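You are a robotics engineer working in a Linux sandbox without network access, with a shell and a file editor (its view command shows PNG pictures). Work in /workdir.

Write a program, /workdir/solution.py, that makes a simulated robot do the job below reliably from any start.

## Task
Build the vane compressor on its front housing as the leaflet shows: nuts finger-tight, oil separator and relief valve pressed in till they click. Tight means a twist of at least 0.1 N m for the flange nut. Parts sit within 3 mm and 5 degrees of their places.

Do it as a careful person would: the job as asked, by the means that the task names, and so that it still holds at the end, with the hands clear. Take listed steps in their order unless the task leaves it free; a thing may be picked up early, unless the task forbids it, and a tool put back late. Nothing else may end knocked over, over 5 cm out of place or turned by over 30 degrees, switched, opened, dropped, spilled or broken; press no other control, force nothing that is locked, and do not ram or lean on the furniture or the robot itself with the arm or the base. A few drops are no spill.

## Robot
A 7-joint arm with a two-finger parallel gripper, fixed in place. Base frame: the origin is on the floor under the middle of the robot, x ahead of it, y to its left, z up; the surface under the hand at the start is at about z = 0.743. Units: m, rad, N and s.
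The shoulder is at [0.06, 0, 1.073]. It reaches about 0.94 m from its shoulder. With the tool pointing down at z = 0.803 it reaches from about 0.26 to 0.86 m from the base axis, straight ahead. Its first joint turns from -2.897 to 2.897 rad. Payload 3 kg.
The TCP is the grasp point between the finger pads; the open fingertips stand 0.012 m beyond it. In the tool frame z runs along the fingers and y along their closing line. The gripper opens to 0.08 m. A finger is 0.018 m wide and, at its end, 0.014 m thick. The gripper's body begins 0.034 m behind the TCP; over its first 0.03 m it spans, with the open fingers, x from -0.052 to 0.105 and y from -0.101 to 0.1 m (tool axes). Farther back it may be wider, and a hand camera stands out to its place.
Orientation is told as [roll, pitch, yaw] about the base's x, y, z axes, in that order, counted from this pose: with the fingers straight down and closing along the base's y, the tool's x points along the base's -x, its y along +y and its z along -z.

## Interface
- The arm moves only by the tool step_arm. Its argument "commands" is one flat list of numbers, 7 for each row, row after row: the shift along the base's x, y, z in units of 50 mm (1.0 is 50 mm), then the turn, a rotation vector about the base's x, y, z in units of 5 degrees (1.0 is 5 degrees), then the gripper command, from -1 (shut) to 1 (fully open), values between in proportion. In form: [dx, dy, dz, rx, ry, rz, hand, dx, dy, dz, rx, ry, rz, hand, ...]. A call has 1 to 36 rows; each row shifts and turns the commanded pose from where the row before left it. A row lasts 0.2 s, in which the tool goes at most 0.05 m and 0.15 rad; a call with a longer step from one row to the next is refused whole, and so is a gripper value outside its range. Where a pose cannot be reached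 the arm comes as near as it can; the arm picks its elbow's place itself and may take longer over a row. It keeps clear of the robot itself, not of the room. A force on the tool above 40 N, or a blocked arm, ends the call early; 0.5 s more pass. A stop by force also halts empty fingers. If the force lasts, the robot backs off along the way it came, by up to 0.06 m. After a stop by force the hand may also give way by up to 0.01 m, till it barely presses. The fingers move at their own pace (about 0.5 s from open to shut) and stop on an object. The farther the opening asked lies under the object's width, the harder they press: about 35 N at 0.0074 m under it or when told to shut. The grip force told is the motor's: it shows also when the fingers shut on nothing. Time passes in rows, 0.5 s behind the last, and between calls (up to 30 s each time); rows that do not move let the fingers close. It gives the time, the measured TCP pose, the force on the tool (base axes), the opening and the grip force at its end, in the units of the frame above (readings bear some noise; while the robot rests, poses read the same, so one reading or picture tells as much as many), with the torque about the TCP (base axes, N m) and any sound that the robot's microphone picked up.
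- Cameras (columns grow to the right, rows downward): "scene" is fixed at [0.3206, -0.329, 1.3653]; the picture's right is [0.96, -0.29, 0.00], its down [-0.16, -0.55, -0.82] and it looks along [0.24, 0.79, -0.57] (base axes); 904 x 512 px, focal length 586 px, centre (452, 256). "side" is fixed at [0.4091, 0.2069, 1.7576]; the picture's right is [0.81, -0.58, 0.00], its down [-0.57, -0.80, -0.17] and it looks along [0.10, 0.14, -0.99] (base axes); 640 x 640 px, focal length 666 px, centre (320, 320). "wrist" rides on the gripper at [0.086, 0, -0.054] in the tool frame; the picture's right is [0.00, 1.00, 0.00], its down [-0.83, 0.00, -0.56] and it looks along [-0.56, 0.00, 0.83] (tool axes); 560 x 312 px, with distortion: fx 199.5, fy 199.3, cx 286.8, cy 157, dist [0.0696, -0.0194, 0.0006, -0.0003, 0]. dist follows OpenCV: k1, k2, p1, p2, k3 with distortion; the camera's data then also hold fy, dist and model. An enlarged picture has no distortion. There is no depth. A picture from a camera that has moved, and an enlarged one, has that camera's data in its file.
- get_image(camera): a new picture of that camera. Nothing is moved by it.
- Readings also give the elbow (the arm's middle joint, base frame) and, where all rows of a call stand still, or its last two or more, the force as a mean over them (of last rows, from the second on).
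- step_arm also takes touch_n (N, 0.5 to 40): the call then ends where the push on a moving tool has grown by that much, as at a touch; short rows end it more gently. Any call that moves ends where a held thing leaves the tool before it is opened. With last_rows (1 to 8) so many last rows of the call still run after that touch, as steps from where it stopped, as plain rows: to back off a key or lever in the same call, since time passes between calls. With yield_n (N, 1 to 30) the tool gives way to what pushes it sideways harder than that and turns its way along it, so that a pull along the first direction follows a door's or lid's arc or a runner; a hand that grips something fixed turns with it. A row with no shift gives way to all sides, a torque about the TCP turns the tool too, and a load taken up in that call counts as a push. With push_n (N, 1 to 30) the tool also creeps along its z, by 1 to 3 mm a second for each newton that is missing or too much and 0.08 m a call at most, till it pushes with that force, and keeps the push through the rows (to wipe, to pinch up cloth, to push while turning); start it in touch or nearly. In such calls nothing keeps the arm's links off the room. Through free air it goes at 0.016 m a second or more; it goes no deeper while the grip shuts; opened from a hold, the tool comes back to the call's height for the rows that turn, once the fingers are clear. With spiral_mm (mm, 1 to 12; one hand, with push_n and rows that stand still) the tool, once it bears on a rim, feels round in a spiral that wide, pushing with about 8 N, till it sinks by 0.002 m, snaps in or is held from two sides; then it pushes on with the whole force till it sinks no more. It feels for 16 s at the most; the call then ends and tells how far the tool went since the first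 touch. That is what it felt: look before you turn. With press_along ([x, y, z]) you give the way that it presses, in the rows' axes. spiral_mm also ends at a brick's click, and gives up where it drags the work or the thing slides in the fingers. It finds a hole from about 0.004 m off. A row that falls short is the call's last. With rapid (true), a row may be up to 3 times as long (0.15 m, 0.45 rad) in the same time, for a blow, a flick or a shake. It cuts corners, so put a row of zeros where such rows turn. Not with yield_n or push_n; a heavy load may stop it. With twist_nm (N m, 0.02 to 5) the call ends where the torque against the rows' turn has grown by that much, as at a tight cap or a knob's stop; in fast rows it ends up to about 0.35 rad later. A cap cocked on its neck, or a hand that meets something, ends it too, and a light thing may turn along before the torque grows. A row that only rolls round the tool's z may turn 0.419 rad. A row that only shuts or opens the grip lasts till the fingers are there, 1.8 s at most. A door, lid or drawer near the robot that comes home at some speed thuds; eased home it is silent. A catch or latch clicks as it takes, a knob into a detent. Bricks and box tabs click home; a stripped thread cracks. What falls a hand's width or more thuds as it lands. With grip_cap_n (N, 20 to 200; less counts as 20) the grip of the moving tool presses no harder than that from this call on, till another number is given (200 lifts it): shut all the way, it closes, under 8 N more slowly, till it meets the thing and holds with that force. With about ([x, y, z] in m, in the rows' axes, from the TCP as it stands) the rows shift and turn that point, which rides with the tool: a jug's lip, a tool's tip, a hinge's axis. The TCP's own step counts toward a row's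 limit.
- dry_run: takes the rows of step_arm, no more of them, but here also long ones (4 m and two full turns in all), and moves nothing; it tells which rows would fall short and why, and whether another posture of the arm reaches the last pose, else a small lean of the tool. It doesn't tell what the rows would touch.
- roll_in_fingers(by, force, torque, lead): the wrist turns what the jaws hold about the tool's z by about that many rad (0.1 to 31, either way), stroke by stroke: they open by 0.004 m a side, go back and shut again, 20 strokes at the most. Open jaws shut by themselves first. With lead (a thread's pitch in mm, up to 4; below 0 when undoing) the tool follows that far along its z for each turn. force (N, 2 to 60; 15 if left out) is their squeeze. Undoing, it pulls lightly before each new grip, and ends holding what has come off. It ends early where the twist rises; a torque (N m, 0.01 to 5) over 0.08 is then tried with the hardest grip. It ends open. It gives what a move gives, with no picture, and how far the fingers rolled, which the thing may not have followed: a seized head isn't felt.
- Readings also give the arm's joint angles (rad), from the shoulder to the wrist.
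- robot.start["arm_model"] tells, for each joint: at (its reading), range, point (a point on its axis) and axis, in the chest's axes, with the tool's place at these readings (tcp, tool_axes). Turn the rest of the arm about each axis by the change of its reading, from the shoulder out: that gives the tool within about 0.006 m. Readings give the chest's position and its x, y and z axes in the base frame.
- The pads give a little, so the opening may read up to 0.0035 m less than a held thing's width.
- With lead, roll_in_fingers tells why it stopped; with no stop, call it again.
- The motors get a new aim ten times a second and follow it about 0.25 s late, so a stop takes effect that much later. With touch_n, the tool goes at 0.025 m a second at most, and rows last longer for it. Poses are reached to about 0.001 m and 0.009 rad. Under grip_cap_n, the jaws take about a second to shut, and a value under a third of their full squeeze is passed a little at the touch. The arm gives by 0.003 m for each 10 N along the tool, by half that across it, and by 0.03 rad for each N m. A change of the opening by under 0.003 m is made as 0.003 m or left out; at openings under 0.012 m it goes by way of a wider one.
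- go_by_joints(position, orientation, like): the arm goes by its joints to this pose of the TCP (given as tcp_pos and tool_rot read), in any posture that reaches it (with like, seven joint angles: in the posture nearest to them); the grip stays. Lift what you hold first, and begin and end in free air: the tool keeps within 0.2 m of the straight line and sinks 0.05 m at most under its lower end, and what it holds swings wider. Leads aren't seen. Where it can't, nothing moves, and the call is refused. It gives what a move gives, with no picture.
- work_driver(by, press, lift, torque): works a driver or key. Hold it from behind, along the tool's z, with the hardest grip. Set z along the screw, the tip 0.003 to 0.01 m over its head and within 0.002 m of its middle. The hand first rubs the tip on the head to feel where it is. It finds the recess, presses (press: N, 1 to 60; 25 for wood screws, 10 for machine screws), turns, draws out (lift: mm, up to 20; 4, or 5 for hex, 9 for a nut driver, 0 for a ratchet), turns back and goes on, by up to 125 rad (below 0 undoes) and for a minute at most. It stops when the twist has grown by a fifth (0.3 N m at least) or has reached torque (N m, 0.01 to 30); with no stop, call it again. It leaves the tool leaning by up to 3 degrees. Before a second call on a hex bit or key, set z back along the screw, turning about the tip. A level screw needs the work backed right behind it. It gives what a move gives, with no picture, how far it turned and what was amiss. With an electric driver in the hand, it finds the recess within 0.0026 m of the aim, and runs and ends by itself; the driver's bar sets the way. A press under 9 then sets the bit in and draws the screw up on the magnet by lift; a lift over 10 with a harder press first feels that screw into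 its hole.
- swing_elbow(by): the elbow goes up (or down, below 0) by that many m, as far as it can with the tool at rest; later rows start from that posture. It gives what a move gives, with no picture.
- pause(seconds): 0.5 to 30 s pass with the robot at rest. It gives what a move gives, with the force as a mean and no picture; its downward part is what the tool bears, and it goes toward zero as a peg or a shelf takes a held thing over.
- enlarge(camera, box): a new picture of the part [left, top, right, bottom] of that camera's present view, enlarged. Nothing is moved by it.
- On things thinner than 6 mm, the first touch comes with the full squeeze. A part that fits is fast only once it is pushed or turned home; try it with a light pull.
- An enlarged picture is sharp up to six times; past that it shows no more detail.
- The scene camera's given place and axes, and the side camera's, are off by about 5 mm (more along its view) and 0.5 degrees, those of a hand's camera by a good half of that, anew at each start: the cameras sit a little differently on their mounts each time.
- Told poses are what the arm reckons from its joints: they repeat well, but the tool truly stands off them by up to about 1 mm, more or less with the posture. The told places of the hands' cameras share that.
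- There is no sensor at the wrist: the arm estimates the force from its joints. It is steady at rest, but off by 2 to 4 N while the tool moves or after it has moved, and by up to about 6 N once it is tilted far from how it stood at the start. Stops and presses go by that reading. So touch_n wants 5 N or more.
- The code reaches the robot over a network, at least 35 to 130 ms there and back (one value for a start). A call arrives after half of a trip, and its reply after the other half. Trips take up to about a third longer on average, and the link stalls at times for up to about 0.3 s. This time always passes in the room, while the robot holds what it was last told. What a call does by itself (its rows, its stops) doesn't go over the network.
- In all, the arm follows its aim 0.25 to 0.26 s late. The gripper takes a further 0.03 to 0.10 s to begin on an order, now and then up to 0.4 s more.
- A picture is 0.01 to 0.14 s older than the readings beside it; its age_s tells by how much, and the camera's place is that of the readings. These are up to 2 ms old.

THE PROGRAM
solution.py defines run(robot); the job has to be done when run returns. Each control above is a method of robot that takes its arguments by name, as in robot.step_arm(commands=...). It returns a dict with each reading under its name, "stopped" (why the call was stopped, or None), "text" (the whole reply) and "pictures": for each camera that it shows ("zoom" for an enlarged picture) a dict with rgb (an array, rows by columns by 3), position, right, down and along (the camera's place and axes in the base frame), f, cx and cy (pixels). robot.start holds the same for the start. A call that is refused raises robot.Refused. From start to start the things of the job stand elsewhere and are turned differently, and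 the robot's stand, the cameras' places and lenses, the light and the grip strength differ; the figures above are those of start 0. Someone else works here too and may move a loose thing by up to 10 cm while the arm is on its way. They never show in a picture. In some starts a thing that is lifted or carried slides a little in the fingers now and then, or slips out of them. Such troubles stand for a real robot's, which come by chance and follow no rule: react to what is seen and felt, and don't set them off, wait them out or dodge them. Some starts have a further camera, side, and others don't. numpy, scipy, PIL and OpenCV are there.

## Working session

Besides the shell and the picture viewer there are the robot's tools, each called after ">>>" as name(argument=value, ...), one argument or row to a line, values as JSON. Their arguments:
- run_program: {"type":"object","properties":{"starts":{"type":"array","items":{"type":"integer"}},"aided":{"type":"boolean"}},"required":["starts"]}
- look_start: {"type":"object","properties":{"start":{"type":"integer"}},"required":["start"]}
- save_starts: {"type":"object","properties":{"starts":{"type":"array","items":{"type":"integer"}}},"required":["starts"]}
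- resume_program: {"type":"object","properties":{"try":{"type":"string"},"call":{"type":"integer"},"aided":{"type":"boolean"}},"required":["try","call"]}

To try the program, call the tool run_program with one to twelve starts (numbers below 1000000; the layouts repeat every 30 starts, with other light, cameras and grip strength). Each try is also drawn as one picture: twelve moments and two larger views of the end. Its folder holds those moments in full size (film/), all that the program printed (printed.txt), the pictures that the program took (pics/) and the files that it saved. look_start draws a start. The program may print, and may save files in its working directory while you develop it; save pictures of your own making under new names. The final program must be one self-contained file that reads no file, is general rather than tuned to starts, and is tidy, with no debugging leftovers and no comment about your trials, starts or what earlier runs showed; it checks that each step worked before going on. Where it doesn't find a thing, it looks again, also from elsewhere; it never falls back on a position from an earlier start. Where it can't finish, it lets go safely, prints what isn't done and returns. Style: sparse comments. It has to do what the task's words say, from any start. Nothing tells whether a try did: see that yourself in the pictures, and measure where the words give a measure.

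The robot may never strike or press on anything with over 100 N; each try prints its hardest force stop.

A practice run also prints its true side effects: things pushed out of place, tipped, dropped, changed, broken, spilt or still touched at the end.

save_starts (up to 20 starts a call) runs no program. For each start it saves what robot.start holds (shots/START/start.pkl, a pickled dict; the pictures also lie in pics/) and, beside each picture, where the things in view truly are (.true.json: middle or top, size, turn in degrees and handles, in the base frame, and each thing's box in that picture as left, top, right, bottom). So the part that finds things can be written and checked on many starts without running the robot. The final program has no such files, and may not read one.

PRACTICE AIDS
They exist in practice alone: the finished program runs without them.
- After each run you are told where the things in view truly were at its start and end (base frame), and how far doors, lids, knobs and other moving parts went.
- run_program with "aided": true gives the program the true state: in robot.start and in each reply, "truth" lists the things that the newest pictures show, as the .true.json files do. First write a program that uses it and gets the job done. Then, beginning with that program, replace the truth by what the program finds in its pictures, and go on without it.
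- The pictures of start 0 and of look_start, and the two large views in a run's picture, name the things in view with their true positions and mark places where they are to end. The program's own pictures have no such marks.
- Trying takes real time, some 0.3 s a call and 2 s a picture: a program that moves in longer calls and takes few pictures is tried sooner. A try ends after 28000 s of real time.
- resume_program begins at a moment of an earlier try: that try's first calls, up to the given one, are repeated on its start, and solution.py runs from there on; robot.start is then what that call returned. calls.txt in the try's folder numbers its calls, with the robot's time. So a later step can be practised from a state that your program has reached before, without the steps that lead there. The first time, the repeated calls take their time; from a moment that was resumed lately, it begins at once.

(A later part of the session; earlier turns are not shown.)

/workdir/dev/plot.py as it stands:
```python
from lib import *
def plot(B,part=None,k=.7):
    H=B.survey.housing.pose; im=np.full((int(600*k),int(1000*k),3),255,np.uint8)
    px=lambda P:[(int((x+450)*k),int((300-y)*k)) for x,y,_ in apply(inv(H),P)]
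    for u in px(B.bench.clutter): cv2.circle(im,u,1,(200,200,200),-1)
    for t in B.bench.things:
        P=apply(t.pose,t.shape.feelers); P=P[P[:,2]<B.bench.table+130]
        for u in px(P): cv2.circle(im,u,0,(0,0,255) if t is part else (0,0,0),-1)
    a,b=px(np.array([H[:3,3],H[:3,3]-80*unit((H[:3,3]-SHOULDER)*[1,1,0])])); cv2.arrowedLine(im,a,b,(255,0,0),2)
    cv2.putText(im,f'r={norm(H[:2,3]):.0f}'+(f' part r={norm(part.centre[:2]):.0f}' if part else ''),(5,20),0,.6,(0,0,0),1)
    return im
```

```bash
cd /workdir && cat src/a_core.py src/d_arm.py src/e_bench.py; cat dev/build.sh dev/drop.py dev/b.sh
```

```text
"""Builds the vane compressor. Lengths are in mm, poses are 4x4 matrices in the base frame."""
import itertools
from collections import namedtuple
from contextlib import suppress
from functools import cache, cached_property, lru_cache

import cv2
import numpy as np
from scipy.spatial import cKDTree
from scipy.spatial.transform import Rotation

DEG = np.pi / 180
EX, EY, EZ = np.eye(3)
norm = np.linalg.norm


def unit(v):
    return v / (norm(v, axis=-1, keepdims=True) + 1e-12)


def shift(x=0.0, y=0.0, z=0.0):
    pose = np.eye(4)
    pose[:3, 3] = x, y, z
    return pose


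def turn(vector):
    pose = np.eye(4)
    pose[:3, :3] = cv2.Rodrigues(np.asarray(vector, float))[0]
    return pose


def spin(angle):
    return turn(EZ * angle)


def placed(pose, point):
    pose = pose.copy()
    pose[:3, 3] = point
    return pose


def inv(pose):
    back = np.eye(4)
    back[:3, :3] = pose[:3, :3].T
    back[:3, 3] = -pose[:3, 3] @ pose[:3, :3]
    return back


def apply(pose, points):
    return np.asarray(points) @ pose[:3, :3].T + pose[:3, 3]


def between(a, b):
    """Rotation vector that turns pose a into pose b."""
    return Rotation.from_matrix(b[:3, :3] @ a[:3, :3].T).as_rotvec()


def swing(a, b):
    """Shortest rotation vector that takes direction a to direction b."""
    axis = np.cross(a, b)
    return unit(axis) * np.arctan2(norm(axis), np.dot(a, b))


def heading(v):
    return np.arctan2(v[1], v[0])


def polar(radius, angle):
    return np.array([radius * np.cos(angle), radius * np.sin(angle), 0.0])


def wrap(angle):
    return (angle + np.pi) % (2 * np.pi) - np.pi


def ramp(x, zero, one):
    return np.clip((x - zero) / (one - zero), 0, 1)


def lattice(*axes):
    return np.stack(np.meshgrid(*axes, indexing='ij'), -1).reshape(-1, len(axes))


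def tilt(pose):
    return np.arccos(np.clip(pose[2, 2], -1, 1))


def about(point, rotation):
    return shift(*point) @ turn(rotation) @ shift(*-point)


# ---------------------------------------------------------------- arm

DOWN = np.diag([-1.0, 1, -1, 1])
SHOULDER = np.array([60.0, 0, 1073])
UPPER_ARM, LOWER_ARM = 327, 393
WRIST_CAMERA = np.array([[0, -0.827, -0.562, 85], [1, 0, 0, 0], [0, -0.562, 0.827, -55], [0, 0, 0, 1]])
MID_TWIST, TWIST_RANGE = 0.8, 2.7
STIFFNESS = 3.4


class Setback(Exception):
    """A step went wrong and may be tried again."""


class Slipped(Setback):
    """The part is not where it should be."""


class Blocked(Setback):
    """The robot ended a move early."""


class Unfinished(Exception):
    """The job cannot go on."""


def tool_pose(point, yaw, lean=np.zeros(3)):
    return shift(*point) @ turn(lean) @ spin(yaw) @ DOWN


def posture(tool):
    """The tool's lean, the arm's azimuth and the wrist's twist against it."""
    lean = swing(-EZ, tool[:3, 2])
    azimuth = heading(apply(tool, -207 * EZ) - SHOULDER)
    yaw = heading(-(turn(-lean) @ tool)[:3, 0])
    return lean, azimuth, wrap(yaw - azimuth - MID_TWIST) + MID_TWIST


def wrist_of(tool, lean, azimuth):
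    return apply(tool, -207 * EZ) - apply(turn(lean), polar(88, azimuth))


def elbow_angles(wrist):
    """Seen from the wrist: how steeply the shoulder lies above it, and the elbow above the shoulder."""
    back = SHOULDER - wrist
    bend = np.arccos(np.clip((back @ back + LOWER_ARM ** 2 - UPPER_ARM ** 2) / (2 * LOWER_ARM * norm(back)), -1, 1))
    return np.arcsin(unit(back)[2]), bend


def forearm(tool):
    wrist = wrist_of(tool, *posture(tool)[:2])
    slope, bend = elbow_angles(wrist)
    return shift(*wrist) @ spin(heading(SHOULDER - wrist)) @ turn(-EY * (slope + 0.7 * bend))


def strain(tool):
    """0 where the arm is at ease, over 1 where it cannot hold the pose."""
    lean, azimuth, twist = posture(tool)
    wrist = wrist_of(tool, lean, azimuth)
    sideways, outward = abs(lean @ polar(1, azimuth)), lean @ polar(1, azimuth - np.pi / 2)
    return max(0, (norm(wrist - SHOULDER) - 674) / 40, (260 - norm((wrist - SHOULDER)[:2])) / 80,
               (outward + sum(elbow_angles(wrist)) - 1.67) / 0.55,
               (abs(twist - MID_TWIST) + 0.5 * sideways - TWIST_RANGE) / 0.3 + 1)


def glide(a, b, step, turn_step=0.13, eased=True):
    """Poses from a to b, turning the wrist the way that its joint allows."""
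    (lean_a, *yaw_a), (lean_b, *yaw_b) = posture(a), posture(b)
    yaw_a, yaw_b = sum(yaw_a), sum(yaw_b)
    need = max(norm(b[:3, 3] - a[:3, 3]) / step, (abs(yaw_b - yaw_a) + norm(lean_b - lean_a)) / turn_step)
    speeds = np.ones(max(1, int(np.ceil(need))))
    if eased and need > 0.6:
        speeds = np.r_[0.4, speeds, 0.3]
    return [tool_pose(a[:3, 3] + s * (b[:3, 3] - a[:3, 3]), yaw_a + s * (yaw_b - yaw_a),
                      lean_a + s * (lean_b - lean_a)) for s in np.cumsum(speeds) / speeds.sum()]


class Arm:
    """The robot's moves. aim is the commanded pose; grasp is the tool's pose in the frame of the held thing."""

    def __init__(self, robot, bench):
        self.robot, self.bench, self.reading = robot, bench, robot.start
        self.aim, self.opening = self.pose, self.gap
        self.camera = self.held = self.grasp = None
        self.held_gap = 0.0
        self.clicks = 0
        self.out_of_reach = []

    @property
    def pose(self):
        rotation = Rotation.from_euler('xyz', self.reading['tool_rot']).as_rotvec()
        return shift(*np.array(self.reading['tcp_pos']) * 1000) @ turn(rotation) @ DOWN

    @property
    def gap(self):
        return self.reading['finger_gap'] * 1000

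    @property
    def force(self):
        return np.array(self.reading['ft_force'])

    @property
    def wound_up(self):
        return abs(self.reading['joint angles'][2]) > 2

    @property
    def load_pose(self):
        return self.pose @ inv(self.grasp)

    def rows(self, start, poses):
        hand = float(np.clip(self.opening / 40 - 1, -1, 1))
        return [float(v) for a, b in zip([start] + poses, poses)
                for v in (*(b[:3, 3] - a[:3, 3]) / 50, *between(a, b) / (5 * DEG), hand)]

    def can_follow(self, poses):
        if all(strain(p) < 0.2 and norm(posture(p)[0]) < 0.2 for p in poses):
            return True
        try:
            reply = self.robot.dry_run(commands=self.rows(self.aim, poses[::-max(2, len(poses) // 30 + 1)][::-1]))
        except self.robot.Refused:
            note('dry run refused')  #DBG
            return False
        if 'would fall short' in reply: note('dry', reply['text'][:200], desc(poses[-1]), np.array(posture(poses[-1])[0]), posture(poses[-1])[1:], strain(poses[-1]))  #DBG
        return 'would fall short' not in reply

    def reaches(self, tool):
        if not self.can_follow(glide(self.aim, shift(z=40) @ tool, 40, 0.2, False) + [tool]):
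            self.out_of_reach.append(tool)
        return not self.fails_at(tool)

    def fails_at(self, tool):
        return any(norm(tool[:3, 3] - p[:3, 3]) < 30 and norm(between(tool, p)) < 0.15 for p in self.out_of_reach)

    def take(self, reading):
        self.reading = reading
        self.clicks += any(sound in str(reading.get('heard')) for sound in ('click', 'snap'))
        if reading.get('heard'): note('heard', reading['heard'])  #DBG

    def follow(self, poses, **options):
        """Runs one row for each pose; True if a touch ended it."""
        for k in range(0, len(poses), 36):
            start, batch = self.aim, poses[k:k + 36]
            self.take(self.robot.step_arm(commands=self.rows(start, batch), **options))
            why = self.reading['stopped'] or ''
            touched = 'as was asked' in why
            if touched:
                way = unit(batch[-1][:3, 3] - start[:3, 3])
                self.aim = shift(*way * (way @ (self.pose[:3, 3] - batch[-1][:3, 3]))) @ batch[-1]
            else:
                self.aim = self.pose if why else batch[-1]
            if self.held and ('left the tool' in why or self.gap < 0.4 * self.held_gap):
                raise Slipped(f'the {self.held.shape.name} slipped out of the fingers')
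            if touched:
                return True
            if why:
                raise Blocked(why)
        return False

    def move(self, goal, step=40, **options):
        return self.follow(glide(self.aim, goal, step, eased=not options), **options)

    def nudge(self, vector, step=15, **options):
        return self.move(shift(*vector) @ self.aim, step, **options)

    def travel(self, goal, opening=None):
        """Goes up, across and down to the goal; the fingers take the new opening once they are up."""
        opening = self.opening if opening is None else opening
        if self.wound_up:
            self.park()
        for ascent, rest in self.bench.routes(self.aim, goal, self.gap if self.held else opening, self.held, self.grasp):
            if self.can_follow(ascent + rest):
                if opening != self.opening:
                    self.follow(ascent)
                    self.opening, ascent = opening, []
                self.follow(ascent + rest)
                if norm(self.pose[:3, 3] - goal[:3, 3]) > 3 or norm(between(self.pose, goal)) > 0.02:
                    note('off course', (self.pose - goal)[:3, 3], between(self.pose, goal))  #DBG
                    self.aim = self.pose
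                    self.move(goal, 15)
                return
        raise Setback('no free way for the arm')

    def park(self):
        """Takes the hand up and back, and unwinds the arm there if its shoulder has turned over."""
        azimuth, table = float(heading(self.aim[:3, 3])), self.bench.table
        self.move(placed(self.aim, [*self.aim[:2, 3], max(self.aim[2, 3], table + 240)]), 20)
        self.move(tool_pose(polar(420, azimuth) + EZ * (table + 350), azimuth))
        if self.wound_up:
            note('ODD unwinding', self.reading['joint angles'])  #DBG
            with suppress(self.robot.Refused):
                self.take(self.robot.go_by_joints(position=self.reading['tcp_pos'], orientation=self.reading['tool_rot'],
                                                  like=[azimuth, -0.6, 0, 2.5, 0, 1.2, 0]))
            self.aim = self.pose

    def settle(self, goal, point=np.zeros(3), tolerance=0.6, tries=4):
        """Steers till a point that rides with the tool is where the goal pose has it."""
        self.follow(glide(self.aim, goal, 12) + [goal])
        for k in range(tries):
            miss, twist = apply(goal, point) - apply(self.pose, point), between(self.pose, goal)
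            twist *= norm(twist) > 0.009
            if norm(miss * [1, 1, 0.6]) < tolerance + 0.06 * k and not twist.any():
                break
            miss -= np.cross(twist, goal[:3, :3] @ point)
            self.aim = placed(turn(-0.8 * twist) @ self.aim, self.aim[:3, 3] - 0.75 * miss)
            self.follow([goal] * 2)
        note('  settled', k, apply(self.pose, point) - apply(goal, point), between(goal, self.pose) * 100)  #DBG

    def press(self, force):
        """Pushes down, giving way sideways, till the tool stands under the force or a part clicks; returns that pose."""
        bias, top, clicks = self.force * [1, 1, 0], self.pose[2, 3], self.clicks
        reached, still = self.pose, False
        for _ in range(16):
            load = self.force - bias
            note('  press', round(reached[2, 3] - top, 1), round(reached[2, 3] - self.aim[2, 3], 1), self.force, round(self.gap, 1))  #DBG
            if still and (load[2] > force - 2 or self.clicks > clicks) or reached[2, 3] < top - 45:
                break
            down = np.clip((force - load[2]) / STIFFNESS, still, 5)
            step = np.append(np.clip(load[:2] * 0.12, -1, 1), -down)
            try:
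                self.follow([shift(*step * share) @ self.aim for share in (0.35, 0.7, 1)])
            except Blocked:
                return min(reached, self.pose, key=lambda p: p[2, 3])
            reached, still = self.pose, reached[2, 3] - self.pose[2, 3] < 0.2
        self.move(placed(self.aim, self.pose[:3, 3]), 6)
        return reached

    def feel_in(self):
        with suppress(Blocked):
            self.follow([self.aim] * 2, push_n=8, spiral_mm=3, press_along=[0, 0, -1])
        note('spiral', self.reading['text'][-330:])  #DBG
        self.aim = self.pose

    def grip(self, opening):
        self.opening = opening
        self.follow([self.aim])

    def roll(self, angle, opening):
        """Sets the jaws, then turns about the tool's own axis."""
        self.opening = opening
        self.follow([self.aim @ spin(a) for a in np.linspace(0, angle, int(abs(angle) / 0.415) + 2)])

    def look(self, point, radius):
        """A wrist picture of the ball round a point."""
        q = apply(inv(self.pose @ WRIST_CAMERA), point)
        ray = q[:2] / max(q[2], 20)
        spread = min(ray @ ray, 2)
        centre = ray * 199.5 * (1 + 0.07 * spread - 0.02 * spread ** 2) + [287, 157]
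        half = np.clip(radius / max(q[2], 20) * 210, 26, 156) * np.array([560 / 312, 1])
        centre = np.clip(centre, half, [560, 312] - half)
        box = [int(round(v)) for v in (*centre - half, *centre + half)]
        picture = self.robot.enlarge(camera='wrist', box=box)['pictures']['zoom']
        self.camera = self.camera or Camera(picture)
        return View(picture, self.camera, fingers(self.pose, self.gap))


# ---------------------------------------------------------------- bench

AMPLE = 10.0


class Thing:
    """loose: still to be fitted; slack: still to be pressed or screwed home once it is on its seat."""

    def __init__(self, shape, pose, loose=True):
        self.shape, self.pose, self.loose = shape, pose, loose
        self.slack = shape in (BEARING, NUT, VALVE, SEPARATOR)
        self.setbacks = 0

    @property
    def centre(self):
        return apply(self.pose, self.shape.middle)


def nearest_twin(shape, pose, like):
    """The pose that looks the same and is turned least from another."""
    pose = min((pose @ twin for twin in shape.twins()), key=lambda p: -np.trace(p[:3, :3].T @ like[:3, :3]))
    return pose if shape.fold else pose @ spin(between(pose, like) @ pose[:3, 2])


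def spacing(a, pose_a, b, pose_b, limit=AMPLE):
    if norm(apply(pose_a, a.middle) - apply(pose_b, b.middle)) > a.radius + b.radius + limit:
        return limit
    relative = inv(pose_b) @ pose_a
    return a.nearest(apply(inv(relative), b.feelers), b.nearest(apply(relative, a.feelers), limit))


class Bench:
    """What is known to stand where."""

    def __init__(self):
        self.table = 743.0
        self.things = []
        self.clutter = np.zeros((0, 3))

    def add(self, shape, pose, loose=True):
        self.things.append(Thing(shape, pose, loose))
        self.explain_clutter(self.things[-1])
        return self.things[-1]

    def explain_clutter(self, thing):
        feet = apply(inv(thing.pose), self.clutter * [1, 1, 0] + EZ * (self.table + 5))
        self.clutter = self.clutter[thing.shape.distance(feet) > 28]

    def loose(self, shape):
        return [t for t in self.things if t.shape is shape and t.loose]

    def others(self, *skip):
        return [(t.shape, t.pose) for t in self.things if t not in skip]

    def room(self, shape, pose, skip=(), limit=AMPLE):
        room = min(shape.lowest(pose) - self.table, limit)
        for other, where in self.others(*skip):
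            if room > 0:
                room = spacing(shape, pose, other, where, room)
        return room

    def bears(self, shape, pose, skip=()):
        """Whether something lies under the middle of a part."""
        under = np.append(apply(pose, shape.middle)[:2], shape.lowest(pose) - 1.5)
        under = under + np.outer([-5, 5], pose[:3, 2] * [1, 1, 0])
        return under[0, 2] < self.table or any(
            other.nearest(apply(inv(where), under), 1) < 0 for other, where in self.others(*skip))

    def clutter_room(self, tool, gap):
        bodies = [(HAND, tool)] + fingers(tool, gap)
        return min(shape.nearest(apply(inv(pose), self.clutter), 30) for shape, pose in bodies)

    def hand_room(self, tool, gap, skip=()):
        """Least free space round the hand; its body has to keep more than its fingers."""
        room = self.room(HAND, tool, skip, 1.5 * AMPLE) / 1.5
        for shape, pose in fingers(tool, gap):
            if room > 0:
                room = self.room(shape, pose, skip, room)
        if room > 0 and tool[2, 2] > -0.97:
            room = self.room(FOREARM, forearm(tool), skip, room + 10) - 10
        return room

    def routes(self, start, goal, gap, held=None, grasp=None):
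        """Free paths over everything on the table, as the poses of the way up and those of the rest."""
        def lowest(tool):
            bodies = [(HAND, tool)] + fingers(tool, gap) + ([(held.shape, tool @ inv(grasp))] if held else [])
            return min(shape.lowest(pose) for shape, pose in bodies)

        def room(tool):
            space = self.hand_room(tool, gap, [held])
            return self.room(held.shape, tool @ inv(grasp), [held], space) if held else space

        far = norm(goal[:2, 3] - start[:2, 3]) > 60
        hang = max(p[2, 3] - lowest(p) for p in [start] + glide(start, goal, 200, 0.3))
        base = max(start[2, 3], goal[2, 3], self.table + hang + (150 if held else 135) if far else 0)
        need = min(AMPLE, room(goal), max(room(start), 3)) - 1.5
        most = max(1, strain(start), strain(goal)) + 0.1
        step = 30 if held else 45
        for rise, pull in [(0, 0), (25, 0), (50, 0), (25, 70), (90, 0), (70, 140), (150, 70)]:
            corners = [placed(p, [*p[:2, 3], base + rise]) for p in (start, goal)]
            if pull:
                corners[1:1] = [shift(*polar(-pull, heading(p[:3, 3]))) @ p for p in corners]
            legs = [(a, b) for a, b in zip([start] + corners, corners + [goal]) if not np.allclose(a, b, atol=1e-3)]
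            checked = [p for a, b in legs if a is not start for p in glide(a, b, 22, 0.2, False)]
            if all(strain(p) < most and room(p) > need for p in checked):
                yield ([p for a, b in legs if a is start for p in glide(a, b, step)],
                       [p for a, b in legs if a is not start for p in glide(a, b, step)] + [goal])

    def viewpoints(self, point, distance, yaw, skip=()):
        """Tool poses that show a point to the wrist camera, those near a wanted yaw first."""
        outward = -polar(1, heading(point - SHOULDER) + np.pi / 2)
        target = apply(WRIST_CAMERA, distance * unit(np.array([0, -0.25, 1])))
        options = []
        for swerve, lean, back in itertools.product(np.arange(-6, 6) * 30 * DEG, (0, 0.15, 0.3, 0.5), (0, 40, 90)):
            tool = tool_pose(point, yaw + swerve, outward * lean) @ shift(*-target - back * EZ)
            if strain(tool) < 0.9:
                options.append((abs(swerve) + 2 * lean + back / 60, tool))
        for _, tool in sorted(options, key=lambda o: o[0]):
            if (self.hand_room(tool, 80) > 9 and self.clutter_room(tool, 80) > 20
                    and self.in_sight(point, tool, skip)):
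                yield tool

    def in_sight(self, point, tool, skip=()):
        eye = apply(tool, WRIST_CAMERA[:3, 3])
        spot = (point + 12 * unit(eye - point))[None]
        return not any(shape.hides(apply(inv(pose), spot), apply(inv(pose), eye))[0] for shape, pose in self.others(*skip))
#!/bin/bash
# build.sh [final | extra overlay files]
cd /workdir
if [ "$1" = final ]; then cat src/*.py | grep -v '#DBG$' > solution.py; else cat src/*.py dev/debug.py "$@" > solution.py; fi
python3 -m py_compile solution.py && wc -l solution.py


_fetch = Builder.fetch
_dropped = []
def _drop_fetch(self, seat):
    place = _fetch(self, seat)
    arm = self.arm
    if self.done in _DROP and self.done not in _dropped and place is seat:
        _dropped.append(self.done)
        rng = np.random.default_rng(int(self.survey.housing.pose[0, 3] * 10) + self.done)
        arm.nudge(6 * EZ)
        tool = about(arm.aim[:3, 3], arm.aim[:3, 1] * rng.choice([-1, 1]) * rng.uniform(0.1, 0.3)) @ arm.aim
        if self.bench.hand_room(tool, arm.gap + 14, [arm.held]) > 2 and strain(tool) < 0.9 and self.bench.room(arm.held.shape, tool @ inv(arm.grasp), [arm.held]) > 1: arm.move(tool)
        note('ODD test drop')
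        held, arm.held = arm.held, None
        arm.grip(arm.gap + 12)
        arm.held = held
        raise Slipped('dropped for the test')
    return place
Builder.fetch = _drop_fetch
_DROP = (0, 4, 6, 9, 11, 14, 16, 17)
#!/bin/bash
# b.sh RUN [width]: only the steps where something happened
cd /workdir; python3 dev/brief.py $1 9000 | sed 's/cf0\.[0-3][^ ]* //g; s/ v[0-9]\{3\} cf/ cf/g' | python3 -c "
import sys,re
for l in sys.stdin:
    l=l.rstrip()
    if not l or not (l.startswith('##') or re.search(r'!|\*|felt|ODD|STOP|dry|g0\.[0-3]|hand0\.[0-3]',l)): continue
    l=re.sub(r'cf\S+ (cf\S+)',r'\1',l)
    l=re.sub(r'((?:![A-Z ,:]+ ))\1+',r'\1(repeated) ',l)
    l=l.replace('{ODD test drop} !DROPPED FOR THE TEST','DROP').replace('OUT OF THE FINGERS','').replace('{heard snap}','snap').replace('{heard thud}','thud')
    print(l[:${2:-700}])"
```

```bash
cd /workdir && cat src/c_vision.py; ls runs | tail -8
```

```text
# ---------------------------------------------------------------- vision

RESTING = np.array([30, 30, 0.01, 1e-5, 1e-5, 1.0])
SIDEWAYS = np.array([0.01, 30, 0.01, 1e-5, 1e-5, 1.0])
LEVEL = np.array([30, 30, 20, 1e-5, 1e-5, 1.0])
LOOSE = np.array([30, 30, 8, 0.3, 0.3, 1.0])
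FIXED = np.full(6, 1e-5)
BINS = 8
BEECH = np.array([160.0, 122, 76])


class Camera:
    """What sets a camera apart: mount corrects its told pose, gain its colours."""

    def __init__(self, picture):
        self.mount = np.eye(4)
        pixels = np.asarray(picture['rgb'], float).reshape(-1, 3)
        wood = pixels[(pixels[:, 0] > 1.4 * pixels[:, 2]) & (pixels[:, 1] > 40)]
        self.gain = BEECH / np.median(wood, axis=0) if len(wood) > 2000 else np.ones(3)


class View:
    """One undistorted picture; screens are (shape, pose) pairs that stand in its way."""

    def __init__(self, picture, camera, screens=()):
        self.camera = camera
        self.rgb = (picture['rgb'] * camera.gain).astype(np.float32)
        self.told = shift(*np.array(picture['position']) * 1000)
        axes = np.column_stack([picture[k] for k in ('right', 'down', 'along')])
        self.told[:3, :3] = Rotation.from_matrix(axes).as_matrix()
        self.f, self.centre = picture['f'], np.array([picture['cx'], picture['cy']]) - 0.5
        self.extent = np.array(self.rgb.shape[1::-1])
        self.screens = list(screens)

    @property
    def pose(self):
        return self.told @ self.camera.mount

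    @property
    def eye(self):
        return self.pose[:3, 3]

    def project(self, points):
        q = apply(inv(self.pose), points)
        return q[..., :2] / np.maximum(q[..., 2:], 1) * self.f + self.centre

    def shows(self, pixels, margin=2):
        return ((pixels > margin) & (pixels < self.extent - 1 - margin)).all(-1)

    def at_height(self, pixel, z):
        ray = self.pose[:3, :3] @ np.append((pixel - self.centre) / self.f, 1)
        return self.eye + ray * (z - self.eye[2]) / min(ray[2], -1e-3)

    def pixel_size(self, point):
        return max(apply(inv(self.pose), point)[2], 1) / self.f

    @cached_property
    def gradients(self):
        return structure(self.rgb, 0.8)

    @cached_property
    def paints(self):
        return paint_maps(cv2.GaussianBlur(self.rgb, (0, 0), 0.7)).astype(np.float16)

    @cached_property
    def wood(self):
        size = int(self.f / 25) | 1
        return cv2.morphologyEx((self.paints[WOOD] > 0.5).astype(np.uint8), cv2.MORPH_OPEN, np.ones((size, size)))

    def stray_paint(self, paint, screens):
        """Where the picture shows this paint on none of the known things."""
        known = np.zeros(self.rgb.shape[:2], np.uint8)
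        patches = [(shape.skin[shape.skin[:, 6] == paint, :3], pose) for shape, pose in screens]
        for points, pose in patches + [(shape.feelers, pose) for shape, pose in self.screens]:
            if len(points):
                cv2.fillConvexPoly(known, cv2.convexHull(self.project(apply(pose, points)).astype(np.int32)), 1)
        return cv2.GaussianBlur(self.paints[paint] * (1 - 0.75 * cv2.dilate(known, np.ones((5, 5)))), (0, 0), 1.5)

    @lru_cache(6)
    def layers(self, level):
        """Edge maps by direction, then paint maps, of the picture shrunk by sqrt(2) ** level."""
        scale = 2 ** (-level / 2)
        rgb = cv2.resize(self.rgb, None, fx=scale, fy=scale, interpolation=cv2.INTER_AREA)
        tensor = structure(rgb, 0.5)
        maps = np.array([edge_strength(tensor, polar(1, np.pi * k / BINS)) for k in range(BINS)], np.float32)
        maps = np.array([cv2.GaussianBlur(m / (m + 5), (0, 0), 0.6) for m in maps])
        maps -= 0.5 * np.roll(maps, BINS // 2, 0)
        return np.concatenate([maps, paint_maps(rgb)])

    def features(self, shape, pose, screens=None):
        """Edge and skin samples of a shape that this view can see, in the shape's frame."""
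        eye = apply(inv(pose), self.eye)
        edges, skin = shape.aspect(eye)
        rays = unit(skin[:, :3] - eye)
        mirrored = rays - 2 * skin[:, 3:6] * (rays * skin[:, 3:6]).sum(1, keepdims=True)
        # Steel looks grey only where it mirrors the ceiling.
        skin = skin[(skin[:, 6] != STEEL) | (mirrored @ pose[2, :3] > 0.2)]
        if screens is not None:
            points = apply(pose, np.vstack([outline(edges, eye), skin[:, :3]]))
            points += unit(self.eye - points) * 1.5
            seen = self.shows(self.project(points))
            for other, where in self.screens + list(screens):
                seen[seen] = ~other.hides(apply(inv(where), points[seen]), apply(inv(where), self.eye))
            edges, skin = edges[seen[:len(edges)]], skin[seen[len(edges):]]
        return edges, skin

    def trace(self, edges, pose):
        """Points, pixels and pixel normals of edge samples."""
        points = apply(pose, outline(edges, apply(inv(pose), self.eye)))
        pixels = self.project(points)
        along = unit(self.project(points + 0.1 * edges[:, 3:6] @ pose[:3, :3].T) - pixels)
        return points, pixels, along[:, ::-1] * [1, -1]

    def probe(self, pixels, normals, spread):
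        """Offset to the picture's edges near each pixel, and how well they agree with it."""
        steps = np.arange(-np.ceil(5 * spread) - 1, np.ceil(5 * spread) + 2) / 2
        at = (pixels[:, None] + normals[:, None] * steps[:, None]).astype(np.float32)
        tensor = cv2.remap(self.gradients, at[..., 0], at[..., 1], cv2.INTER_CUBIC)
        g = edge_strength(tensor, normals[:, None])
        left, mid, right = g[:, :-2], g[:, 1:-1], g[:, 2:]
        offset = steps[1:-1] + np.clip(0.25 * (right - left) / np.maximum(2 * mid - left - right, 1e-3), -1, 1)
        weight = (mid > left) * (mid >= right) * mid ** 2 / (mid ** 2 + 9) * np.exp(-0.5 * (offset / spread) ** 2)
        pull = weight ** 2 * np.sqrt(mid)
        return (pull * offset).sum(1) / (pull.sum(1) + 1e-9), weight.max(1)


def structure(rgb, blur):
    image = cv2.GaussianBlur(np.sqrt(rgb + 6) * 16, (0, 0), blur)
    gx, gy = (cv2.Scharr(image, -1, *d, scale=1 / 32) for d in ((1, 0), (0, 1)))
    return np.dstack([(gx * gx).sum(2), (gx * gy).sum(2), (gy * gy).sum(2)])


def edge_strength(tensor, normal):
    xx, xy, yy = np.moveaxis(tensor, -1, 0)
    across = xx * normal[..., 0] ** 2 + 2 * xy * normal[..., 0] * normal[..., 1] + yy * normal[..., 1] ** 2
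    return np.sqrt(np.maximum(across - 3 * abs(xx + yy - across), 0))


def paint_maps(rgb):
    r, g, b = np.moveaxis(np.log(rgb + 6), -1, 0)
    value, warm, red = rgb.max(2), r - b, r - g
    grey = ramp(warm, 0.55, 0.35) * ramp(warm, -0.7, -0.45)
    return np.array([
        grey * ramp(value, 30, 50),
        ramp(value, 75, 50) * ramp(abs(warm), 0.8, 0.5),
        ramp(red, 0.7, 1.0) * ramp(g - b, 0.7, 0.4),
        ramp(g - b, 0.7, 0.95) * ramp(red, -0.1, 0.05),
        ramp(warm, -0.5, -0.9),
        grey * ramp(value, 60, 90),
        ramp(warm, 0.35, 0.5) * ramp(g - b, 0.95, 0.8) * ramp(red, 0.6, 0.5) * ramp(red, 0.08, 0.16)
        * ramp(value, 35, 50)], np.float32)


def refine(shape, pose, views, slack=RESTING, frame=np.eye(4), screens=(), spread=1.5, camera=None):
    """Draws the shape onto the pictures' edges. slack: how far it may shift and turn, in the axes of frame."""
    axes = frame[:3, :3]
    prior = 1 / np.r_[slack, [3, 3, 4, 0.01, 0.01, 0.01]] ** 2
    moved = np.zeros(12)
    for k, width in enumerate(np.r_[np.geomspace(spread, 0.25, 9), 0.2, 0.2]):
        if k % 4 == 0:
            samples = [view.features(shape, pose, screens)[0] for view in views]
        pivot = apply(pose, shape.middle)
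        normal, rhs = np.diag(prior), -prior * moved
        for view, edges in zip(views, samples):
            if len(edges) < 5:
                continue
            points, pixels, normals = view.trace(edges, pose)
            sigma = np.clip(width / view.pixel_size(pivot), 0.8, 16)
            offset, weight = view.probe(pixels, normals, sigma)
            q = apply(inv(view.pose), points)
            in_camera = np.c_[normals, -(normals * q[:, :2]).sum(1) / q[:, 2]] * view.f / q[:, 2:]
            in_base = in_camera @ view.pose[:3, :3].T
            jacobian = np.c_[in_base @ axes, np.cross(points - pivot, in_base) @ axes,
                             np.c_[-in_camera, np.cross(in_camera, q)] * (camera is not None)]
            weight = weight * edges[:, 7] / sigma ** 2
            normal += jacobian.T @ (jacobian * weight[:, None])
            rhs += jacobian.T @ (offset * weight)
        step = np.linalg.solve(normal, rhs)
        moved += step
        pose = shift(*pivot + axes @ step[:3]) @ turn(axes @ step[3:6]) @ shift(*-pivot) @ pose
        if camera:
            camera.mount = camera.mount @ shift(*step[6:9]) @ turn(step[9:])
    return pose


def evidence(shape, pose, views, screens=()):
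    """Shares of the shape's edges and paint that the pictures confirm, and the share of it in sight."""
    sums = np.zeros(5)
    for view in views:
        edges, skin = view.features(shape, pose, screens)
        sums[4] += view.features(shape, pose)[0][:, 7].sum()
        if len(edges):
            _, pixels, normals = view.trace(edges, pose)
            spread = np.clip(0.22 / view.pixel_size(apply(pose, shape.middle)), 0.8, 8)
            sums[:2] += view.probe(pixels, normals, spread)[1] @ edges[:, 7], edges[:, 7].sum()
        u, v = np.round(view.project(apply(pose, skin[:, :3]))).astype(int).T
        sums[2:4] += view.paints[skin[:, 6].astype(int), v, u].sum(dtype=float), len(skin)
    return sums[0] / (sums[1] + 3), sums[2] / (sums[3] + 0.5), sums[1] / (sums[4] + 1)


def match(shape, pose, views, screens=()):
    edges, paint, _ = evidence(shape, pose, views, screens)
    return edges * (0.3 + 0.7 * ramp(paint, 0.1, 0.6))


def lenient_match(shape, pose, views, screens):
    """The mean match, if each picture may show the shape about a millimetre off."""
    fits = [refine(shape, pose, [view], screens=screens, spread=0.8) for view in views]
    fits = [fit if norm(apply(fit, shape.middle) - apply(pose, shape.middle)) < 1.5 else pose for fit in fits]
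    return np.mean([match(shape, fit, [view], screens) for fit, view in zip(fits, views)])


def bare_share(points, views, screens=()):
    """For each point, the share of pictures that show the bare table there; a half where none shows it."""
    bare, seen = np.zeros((2, len(points)))
    for view in views:
        pixels = view.project(points)
        shown = view.shows(pixels)
        for shape, pose in view.screens + list(screens):
            shown[shown] = ~shape.hides(apply(inv(pose), points[shown]), apply(inv(pose), view.eye))
        u, v = np.round(pixels[shown]).astype(int).T
        bare[shown] += view.wood[v, u]
        seen += shown
    return (bare + 0.1) / (seen + 0.2)


def scan(shape, view, stances, around, reach):
    """Slides the shape, in each stance (a pose over the origin), across the picture; best poses first."""
    height = np.mean([apply(s, shape.middle)[2] for s in stances])
    middle = view.at_height(view.extent / 2, height)
    wanted = np.clip(shape.size / 45, 0.55, 6.0)
    level = max(0, round(2 * np.log2(wanted / view.pixel_size(middle))))
    scale = 2 ** (-level / 2)
    half = int(np.clip(min(0.05, 9 / shape.size) * view.f * scale, 3, 16))
    pad = 2 * half + 1
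    layers = np.pad(view.layers(level), ((0, 0), (pad, pad), (pad, pad)))
    _, rows, columns = layers.shape
    slides = lattice(*[np.arange(-half, half + 1)] * 2)
    offsets = slides @ [1, columns]
    stances = [s for k in range(4) for s in stances[k::4]]
    found = []
    for pixel in lattice(*[np.arange(half, n * scale + half, pad) / scale for n in view.extent]):
        spot = view.at_height(pixel, height)
        size = view.pixel_size(spot) / scale
        if norm(spot[:2] - around[:2]) > reach + 2 * half * size:
            continue
        u, v = (pixel * scale).astype(int) + pad
        r = int(half + 0.5 * shape.size / size)
        if layers[BINS + shape.paint, max(v - r, 0):v + r, max(u - r, 0):u + r].sum() < 0.03 * (shape.size / size) ** 2:
            continue
        best, top = [], 0
        for count, stance in enumerate(stances):
            if count > 3 + len(stances) / 4 and top < 0.3:
                break
            centre = apply(stance, shape.middle)
            pose = shift(*view.at_height(pixel, centre[2]) - centre) @ stance
            edges, skin = view.features(shape, pose)
            edges, skin = edges[::len(edges) // 130 + 1], skin[:30]
            _, pixels, normals = view.trace(edges, pose)
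            layer = np.r_[np.round(heading(normals.T) / np.pi * BINS) % BINS, BINS + skin[:, 6]]
            pixels = np.vstack([pixels, view.project(apply(pose, skin[:, :3]))])
            cells = np.clip(np.round((pixels + 0.5) * scale - 0.5) + pad, half, [columns - half - 1, rows - half - 1])
            index = (layer * rows * columns + cells @ [1, columns]).astype(int)
            weights = np.r_[edges[:, 7] / (edges[:, 7].sum() + 1), np.full(len(skin), 0.3 / (len(skin) + 1))]
            scores = weights.astype(np.float32) @ layers.take(index[:, None] + offsets)
            k = scores.argmax()
            top = max(top, scores[k])
            spot = view.at_height(pixel + slides[k] / scale, centre[2])
            if norm(spot[:2] - around[:2]) < reach:
                best.append((scores[k], spot, shift(*spot - centre) @ stance))
        found += sorted(best, key=lambda c: -c[0])[:6]
    chosen = []
    for score, spot, pose in sorted(found, key=lambda c: -c[0]):
        rivals = [p for s, p in chosen if norm(spot - s) < 0.3 * shape.size]
        if score > 0.22 and len(rivals) < 4 and all(norm(between(pose, p)) > 0.6 for p in rivals):
            chosen.append((spot, pose))
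            yield pose


def headings(shape, stance, fold=1):
    """The stance at every heading that looks different."""
    span = np.ptp(apply(stance, shape.skin[:300, :3])[:, :2], axis=0).max()
    count = int(np.ceil(min(60, span * 1.5) / fold)) if fold else 1
    return [spin(2 * np.pi * k / count / max(fold, 1)) @ stance for k in range(count)]


def upright(shape, z):
    return headings(shape, shift(z=z), shape.fold)


def best_of(scored):
    return max(scored, key=lambda c: c[0], default=(0, None))


def detect(shape, view, stances, around, reach, slack=RESTING, screens=(), keep=4, allowed=lambda pose: True):
    """Scored poses of the shape in one picture, best first."""
    poses = [refine(shape, p, [view], slack, screens=screens, spread=max(1.0, shape.size / 35))
             for p in itertools.islice(filter(allowed, scan(shape, view, stances, around, reach)), keep)]
    return sorted(((match(shape, p, [view], screens), p) for p in poses), key=lambda c: -c[0])


def detect_askew(shape, views, spots, screens):
    """Scored poses, at any slant near one of the spots, in which the shape covers stray paint of its colour."""
    maps = [view.stray_paint(shape.paint, screens) for view in views]
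    skin = shape.skin[shape.skin[:, 6] == shape.paint][:120]
    middle, random = skin[:, :3].mean(0), np.random.default_rng(0)

    def cover(points, normals=None):
        total = 0
        for view, stray in zip(views, maps):
            pixels = view.project(points)
            u, v = np.moveaxis(np.clip(np.round(pixels).astype(int), 0, view.extent - 1), -1, 0)
            facing = 1 if normals is None else abs((normals * unit(view.eye - points)).sum(-1))
            total = total + (stray[v, u] - 0.6) * facing * view.shows(pixels)
        return total

    votes, found = cover(spots), []
    while votes.max() > 0 and len(found) < 30:
        spot = spots[votes.argmax()]
        votes[norm(spots - spot, axis=1) < 0.7 * shape.size] = 0
        turns, places = Rotation.random(60, random_state=0).as_matrix(), np.tile(spot, (60, 1))
        scores = np.full(60, -np.inf)
        for step in np.geomspace(6, 0.5, 150):
            new_turns = Rotation.from_rotvec(random.normal(0, step / 20, (60, 3))).as_matrix() @ turns
            new_places = places + random.normal(0, step / 2, (60, 3))
            axes = new_turns.transpose(0, 2, 1)
            new = cover((skin[:, :3] - middle) @ axes + new_places[:, None], skin[:, 3:6] @ axes).sum(1)
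            better = new > scores
            turns[better], places[better], scores[better] = new_turns[better], new_places[better], new[better]
        for k in np.argsort(-scores)[:5]:
            pose = shift(*places[k]) @ turn(Rotation.from_matrix(turns[k]).as_rotvec()) @ shift(*-middle)
            pose = refine(shape, pose, views, LOOSE, screens=screens, spread=2.5)
            found.append((match(shape, pose, views, screens), pose))
    return found
027_start13
027_start14
027_start8
028_start0
029_start10
029_start14
029_start7
029_start9
```

```bash
cd /workdir && grep -n "=====" runs/029_start14/printed.txt | tail -5; awk '/===== flange nut 14/,0' runs/029_start14/printed.txt | grep -v "press\|settled\|turned" | cut -c1-230 | head -90
```

```text
377:[937s #549] ===== needle bearing 11 869.1
431:[1117s #611] ===== flange nut 12 958.1
457:[1233s #657] ===== flange nut 13 1050.4
484:[1354s #701] ===== flange nut 14 1144.9
543:[1565s #793] ===== flange nut 15 1323.5
[1354s #701] ===== flange nut 14 1144.9
[1355s #701] plan 0.6 Seat True part (-23.9,-112.2,-62.0) yaw 88.1 tilt 0.0 grasp (0.0,0.0,19.5) yaw 0.0 tilt 0.0 27.5 lean 0 strain 0
[1357s #703]   recheck 0.83 [-0.52 -0.29 -0.  ] 1.8
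        < v084_recheck
[1360s #708]   gripped 12.3 37.1 [-0.1 -1.2  0.5]
[1365s #711] ODD test drop
dropped for the test
        < v085_search
[1380s #716]   suspects [(0.46, '(-26.9,-95.9,-53.4) yaw -176.8 tilt 93.5'), (0.45, '(-27.6,-96.2,-53.4) yaw -88.4 tilt 93.5'), (0.33, '(-39.2,-86.1,-53.4) yaw 105.8 tilt 93.5'), (0.28, '(-27.1,-68.6,-53.4) yaw 13.0 tilt 93.5')]
[1389s #719]   confirm flange nut [0.68] (-26.9,-95.3,-53.4) yaw -176.5 tilt 93.5
        < v086_confirm
[1397s #722]   confirm flange nut [0.68] (-26.9,-95.0,-53.4) yaw -10.5 tilt 93.6
        < v087_confirm
[1397s #722] plan 0.65 Spot False part (-113.6,7.1,-62.0) yaw 163.6 tilt 0.0 grasp (0.6,0.0,15.3) yaw 0.0 tilt 10.0 27.5 lean 10 strain 0
[1402s #725]   recheck 0.8 [-0.63  0.1  -0.  ] 1.2
        < v088_recheck
[1405s #729]   gripped 12.6 36.8 [-0.7 -1.1  3.1]
[1416s #732]   in hand 0.53 [ 0.    0.01 -7.52]
[1416s #732]   grasp now 0.69(0.8,0.0,-8.8)4.7deg
        < v089_hover
[1419s #735]   in hand 0.64 [-0.   -0.11 -0.21]
        < v090_hover
[1422s #737]   led in 0.5 of 0.0 False [ 0.4 -1.6 -1. ] [-0.17  0.65]
        < v091_search
[1432s #743]   suspects [(0.66, '(-149.5,-149.7,-62.0) yaw 163.0 tilt 0.0'), (0.66, '(-149.5,-149.7,-62.0) yaw 103.2 tilt 0.0'), (0.5, '(-148.1,-150.5,-44.0) yaw -90.9 tilt 180.0'), (0.32, '(-148.7,-141.9,-62.0) yaw 97.2 tilt 0.0'
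[1436s #745]   confirm flange nut [0.76] (-149.8,-149.1,-62.0) yaw 106.7 tilt 0.0
        < v092_confirm
[1440s #747]   confirm flange nut [0.74] (-149.9,-149.1,-62.0) yaw 107.0 tilt 0.0
        < v093_confirm
[1440s #747] plan 0.48 Seat True part (-149.9,-149.1,-62.0) yaw 107.0 tilt 0.0 grasp (0.0,0.0,19.5) yaw 0.0 tilt 0.0 27.5 lean 0 strain 0
[1443s #749]   recheck 0.78 [-0.19 -0.04 -0.  ] -0.7
        < v094_recheck
[1447s #755]   gripped 12.3 37.1 [ 1.2 -1.4 -0.1]
[1455s #758]   in hand 0.71 [ 0.   -0.23  0.03]
[1455s #758]   drift end plate [0.64 0.97 0.51] [ 0.14 -0.34 -0.  ] 0.2 yaw 89
        < v095_hover
[1462s #762]   led in -0.2 of 1.5 True [ 0.7 -1.9  1.7] [0.25 0.21]
[1564s #792]   drift end plate [0.67 0.94 0.33] [-0.13 -0.4  -0.  ] 0.6 yaw 55
[1564s #792]   gauge [0.61 0.99 1.  ] (-0.2,0.1,-0.0) yaw 50.1 tilt 0.0
[1564s #792]      raised []
        < v096_gauge
[1564s #792]   gauged 0.61 0.0
[1564s #792] checkpoint 15 [-0.274, 0.463, 0.195, 1.852, -0.122, 0.84, -0.97]
[1565s #793]   TRUTH flange nut [-23.5  33.7  62.9] -8.7 0 [53.89 71.89]
[1565s #793]   TRUTH flange nut [23.6 32.7 62.9] 51.3 0 [53.89 71.89]
[1565s #793]   TRUTH flange nut [-31.1 -26.5  62.9] 51.3 0 [53.89 71.89]
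[1565s #793] ===== flange nut 15 1323.5
[1571s #793] drag [  0.55 -24.99  -0.  ] 80 (-73.6,-85.8,-32.1) yaw 91.3 tilt 5.7 0
[1580s #796]   on top [-0.19  0.43 -3.31] [0.9 0.  4.9]
[1582s #797]   dragged [-23.79   0.63  -3.01] [ 5.1 -0.4  4.8] None
the flange nut lay where the fingers cannot take it
        < v097_search
[1592s #800]   suspects [(0.44, '(-22.7,-120.7,-53.4) yaw -167.6 tilt 93.5'), (0.4, '(-28.2,-98.2,-53.4) yaw 21.8 tilt 93.5'), (0.35, '(-38.8,-113.1,-53.4) yaw -176.3 tilt 93.5'), (0.35, '(-38.9,-110.1,-53.4) yaw 97.2 tilt 93.5')]
[1598s #802]   confirm flange nut [0.62] (-24.8,-120.2,-53.4) yaw -172.5 tilt 93.6
        < v098_confirm
[1604s #804]   confirm flange nut [0.63] (-24.8,-120.1,-53.4) yaw -5.8 tilt 93.5
        < v099_confirm
[1607s #804] drag [  0.55 -24.99  -0.  ] 80 (5.8,-146.5,-32.5) yaw -138.7 tilt 0.0 0
[1615s #807]   on top [-1.25  0.29 -1.52] [-1.4 -1.8  7.1]
[1617s #808]   dragged [-24.65   0.49  -1.82] [ 3.8 -0.9  4.1] None
the flange nut lay where the fingers cannot take it
        < v100_search
[1628s #811]   suspects [(0.47, '(-24.9,-138.3,-53.4) yaw -170.3 tilt 93.5'), (0.44, '(-36.2,-130.2,-53.4) yaw -178.3 tilt 93.5'), (0.41, '(-39.1,-133.4,-53.4) yaw 98.2 tilt 93.5'), (0.37, '(-29.2,-115.8,-53.4) yaw 22.2 tilt 93.5'
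[1632s #813]   confirm flange nut [0.63] (-24.7,-138.2,-53.4) yaw -4.5 tilt 93.5
        < v101_confirm
[1637s #815]   confirm flange nut [0.63] (-24.7,-137.9,-53.4) yaw -170.3 tilt 93.5
        < v102_confirm
[1638s #815] plan 5.83 Spot False part (-24.7,-137.9,-53.4) yaw -170.3 tilt 93.5 grasp (-6.7,0.0,15.8) yaw 0.0 tilt 90.0 27.5 lean 3 strain 0
[1643s #818]   recheck 0.67 [-0.37  0.08 -0.  ] -0.6
        < v103_recheck
[1648s #823]   gripped 13.6 37.4 [-0.5 -1.2  0. ]
[1652s #825] heard thud
the flange nut slipped out of the fingers
        < v104_search
[1659s #826]   suspects [(0.41, '(45.4,-113.1,-53.4) yaw -132.9 tilt 93.5'), (0.38, '(57.3,-114.1,-53.4) yaw -116.5 tilt 93.5'), (0.37, '(45.3,-113.0,-53.4) yaw 140.0 tilt 93.5'), (0.35, '(41.1,-99.6,-53.4) yaw 147.7 tilt 93.5')]
[1667s #828]   confirm flange nut [0.61] (60.5,-109.8,-53.4) yaw -118.4 tilt 93.5
        < v105_confirm
[1671s #831]   confirm flange nut [0.61] (60.5,-109.5,-53.4) yaw -117.5 tilt 93.6
        < v106_confirm
[1674s #833] plan 6.5 Spot False part (60.5,-109.5,-53.4) yaw -117.5 tilt 93.6 grasp (-6.7,0.0,15.8) yaw 0.0 tilt 90.0 27.5 lean 4 strain 0
[1678s #836]   recheck 0.71 [-0.17 -0.18 -0.  ] -0.5
        < v107_recheck
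[1681s #840]   gripped 13.6 36.4 [-0.2 -0.5  0.2]
[1689s #843]   in hand 0.49 [-0.    0.3  -0.68]
[1689s #843]   grasp now 0.49(-0.0,0.3,-0.7)0.0deg
        < v108_hover
[1694s #846]   led in 0.5 of 0.0 False [ 1.9 -0.1  0.3] [-0.04 -0.31]
        < v109_search
[1703s #851]   suspects [(0.43, '(83.6,-172.4,-53.4) yaw -103.5 tilt 93.5'), (0.4, '(73.6,-170.6,-44.0) yaw -98.0 tilt 180.0'), (0.39, '(73.5,-170.6,-44.0) yaw -40.6 tilt 180.0'), (0.39, '(83.0,-173.5,-53.4) yaw -14.0 tilt 93.5')]
[1709s #853]   confirm flange nut [0.58] (83.6,-172.4,-53.4) yaw -101.8 tilt 93.5
```

```bash
cd /workdir && awk '/===== flange nut 15/,0' runs/029_start14/printed.txt | grep -v "press\|settled\|turned\|suspects\|< v" | cut -c1-200 | sed -n 28,60p; grep -n "NUT =" -A8 src/b_parts.py; grep -n "FALLEN" -A12 src/f_survey.py | head -60; cat dev/t23.py
```

```text
[1713s #855]   confirm flange nut [0.59] (83.7,-172.1,-53.4) yaw -101.3 tilt 93.5
[1716s #856] plan 5.67 Spot False part (83.7,-172.1,-53.4) yaw -101.3 tilt 93.5 grasp (-1.3,8.4,9.0) yaw 20.0 tilt 90.0 32.0 lean 11 strain 0
[1719s #858]   recheck 0.66 [ 0.33  0.15 -0.  ] 0.8
[1723s #863]   gripped 17.5 36.9 [ 0.  -1.7  0.2]
[1732s #867]   in hand 0.4 [-0.    0.28  1.22]
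[1732s #867]   grasp now 0.56(0.9,0.3,-0.0)18.3deg
the flange nut cannot be set down
the flange nut cannot be set down
the flange nut cannot be set down
the flange nut cannot be set down
the flange nut cannot be set down
the flange nut cannot be set down
the flange nut cannot be set down
the flange nut cannot be set down
the flange nut cannot be set down
the flange nut cannot be set down
the flange nut cannot be set down
the flange nut cannot be set down
the flange nut cannot be set down
the flange nut cannot be set down
the flange nut cannot be set down
the flange nut cannot be set down
Stopped: the flange nut could not be fitted
[1757s #873] ODD unwinding [-2.484, 0.932, 2.32, 2.536, -0.641, 1.386, 0.525]
Not fitted: flange nut, relief valve, oil separator
[1761s #874] END
[1761s #874] ODD peak MB 623 cpu 196






235:NUT = Shape(
236-    'flange nut', [Lathe([(8, 0), (8.48, 0.5), (8.48, 2), (8, 2.5)]), Hexagon(12.85, 2.5, 18)],
237-    [rod(4.4, -0.01, 18.01)], fold=6)
238-VALVE = Shape(
239-    'relief valve',
240-    [rod(4, 0, 8, UNPAINTED), Hexagon(14, 8, 18, UNPAINTED, spin(30 * DEG), weight=0.5),
241-     Lathe([(7, 18), (7, 36.5), (5.5, 38)], RED)], fold=6)
242-SEPARATOR = Shape(
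243-    'oil separator',
10:FALLEN = {
11-    BEARING: [(ON_SIDE, 2)],
12-    SLEEVE: [(ON_SIDE, 2)],
13-    VANE: [(turn(EX * 90 * DEG), 2), (ON_SIDE, 2)],
14-    NUT: [(turn(EY * 93.5 * DEG) @ spin(k * 20 * DEG), 1) for k in range(3)] + [(ON_HEAD, 6)],
15-    VALVE: [(ON_SIDE, 1), (ON_HEAD, 6)],
16-    SEPARATOR: [(ON_SIDE, 1), (ON_HEAD, 0)],
17-    ROTOR: [(ON_SIDE @ spin(k * 24 * DEG), 1) for k in range(3)]}
18-
19-
20-def resting_stances(shape, height):
21:    return [stance for pose, fold in [(np.eye(4), shape.fold)] + FALLEN.get(shape, [])
22-            for stance in headings(shape, shift(z=height - shape.lowest(pose)) @ pose, fold)]
23-
24-
25-class Survey:
26-    """Finds things with the cameras and enters them in the bench."""
27-
28-    def __init__(self, arm, bench):
29-        self.arm, self.bench = arm, bench
30-        self.housing = self.tray = self.leaflet = None
31-        self.views = []
32-
33-    def on_table(self, x, y):
from t10 import *
from plot import plot
IMS=[]
rng=np.random.default_rng(int(sys.argv[1]))
for shape,k in ((NUT,15),(BEARING,11),(VALVE,16),(SEPARATOR,17),(ROTOR,2),(SLEEVE,9),(VANE,7)):
  if len(sys.argv)>3 and shape.name.split()[-1] not in sys.argv[3:]: continue
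  out=[]
  for i in range(8):
    B,seat=ck(sys.argv[2],k); part=B.bench.loose(shape)[0]
    st=spin(rng.uniform(0,7))@FALLEN[shape][0][0]@spin(rng.uniform(0,7)*(shape is not VANE))
    if shape is NUT and i==0: st=ON_HEAD
    c=part.centre; tray=B.survey.tray
    while True:
        p=np.r_[c[:2]+rng.normal(0,45,2),B.bench.table]
        if TRAY.distance(apply(inv(tray.pose),[p+5*EZ]))[0]<0: p[2]+=TRAY_TOP
        part.pose=shift(*p-EZ*shape.lowest(st)-apply(st,shape.middle)*[1,1,0])@st
        if B.bench.room(shape,shift(z=3)@part.pose,[part])>1: break
    t=time.time(); o=[]
    def drag(part):
        for way in itertools.islice(B.ways_out(part),6):
            for stroke in (way,way/2,way/4):
                if norm(stroke)>10 and B.planner.drag(part,stroke): part.pose=shift(*stroke)@part.pose; o.append(f'drag{norm(stroke):.0f}'); return True
        IMS.append(plot(B,part)); cv2.imwrite('/tmp/m.png',np.vstack([np.hstack((IMS+[IMS[-1]*0])[i:i+2]) for i in range(0,len(IMS),2)])); o.append('FAIL'+desc(inv(B.survey.housing.pose)@part.pose))
    B.drag_out=drag
    for _ in range(5):
      try:
        s=seat(k); plan=B.choose_plan(s); end=plan.release@inv(plan.grasp.pose)
        o.append(f"{'seat' if plan.seat is s else 'spot'}{plan.cost:.1f}w{plan.grasp.width:.0f}"+(f"e{tilt(end)/DEG:.0f}" if tilt(end)>.1 else ''))
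        if plan.seat is s: break
        if tilt(end)<.6 or tilt(end)>2.6: break
        if shape is NUT: end=placed(spin(heading(end[:3,2]))@FALLEN[NUT][0][0],end[:3,3])
        part.pose=shift(z=B.bench.table-shape.lowest(end))@end
      except Setback:
        if o[-1].startswith('FAIL'): break
    else: o.append('LOOP')
    out.append(' '.join(o)+f' {time.time()-t:.0f}s')
  print(shape.name,' | '.join(out),flush=True)
```

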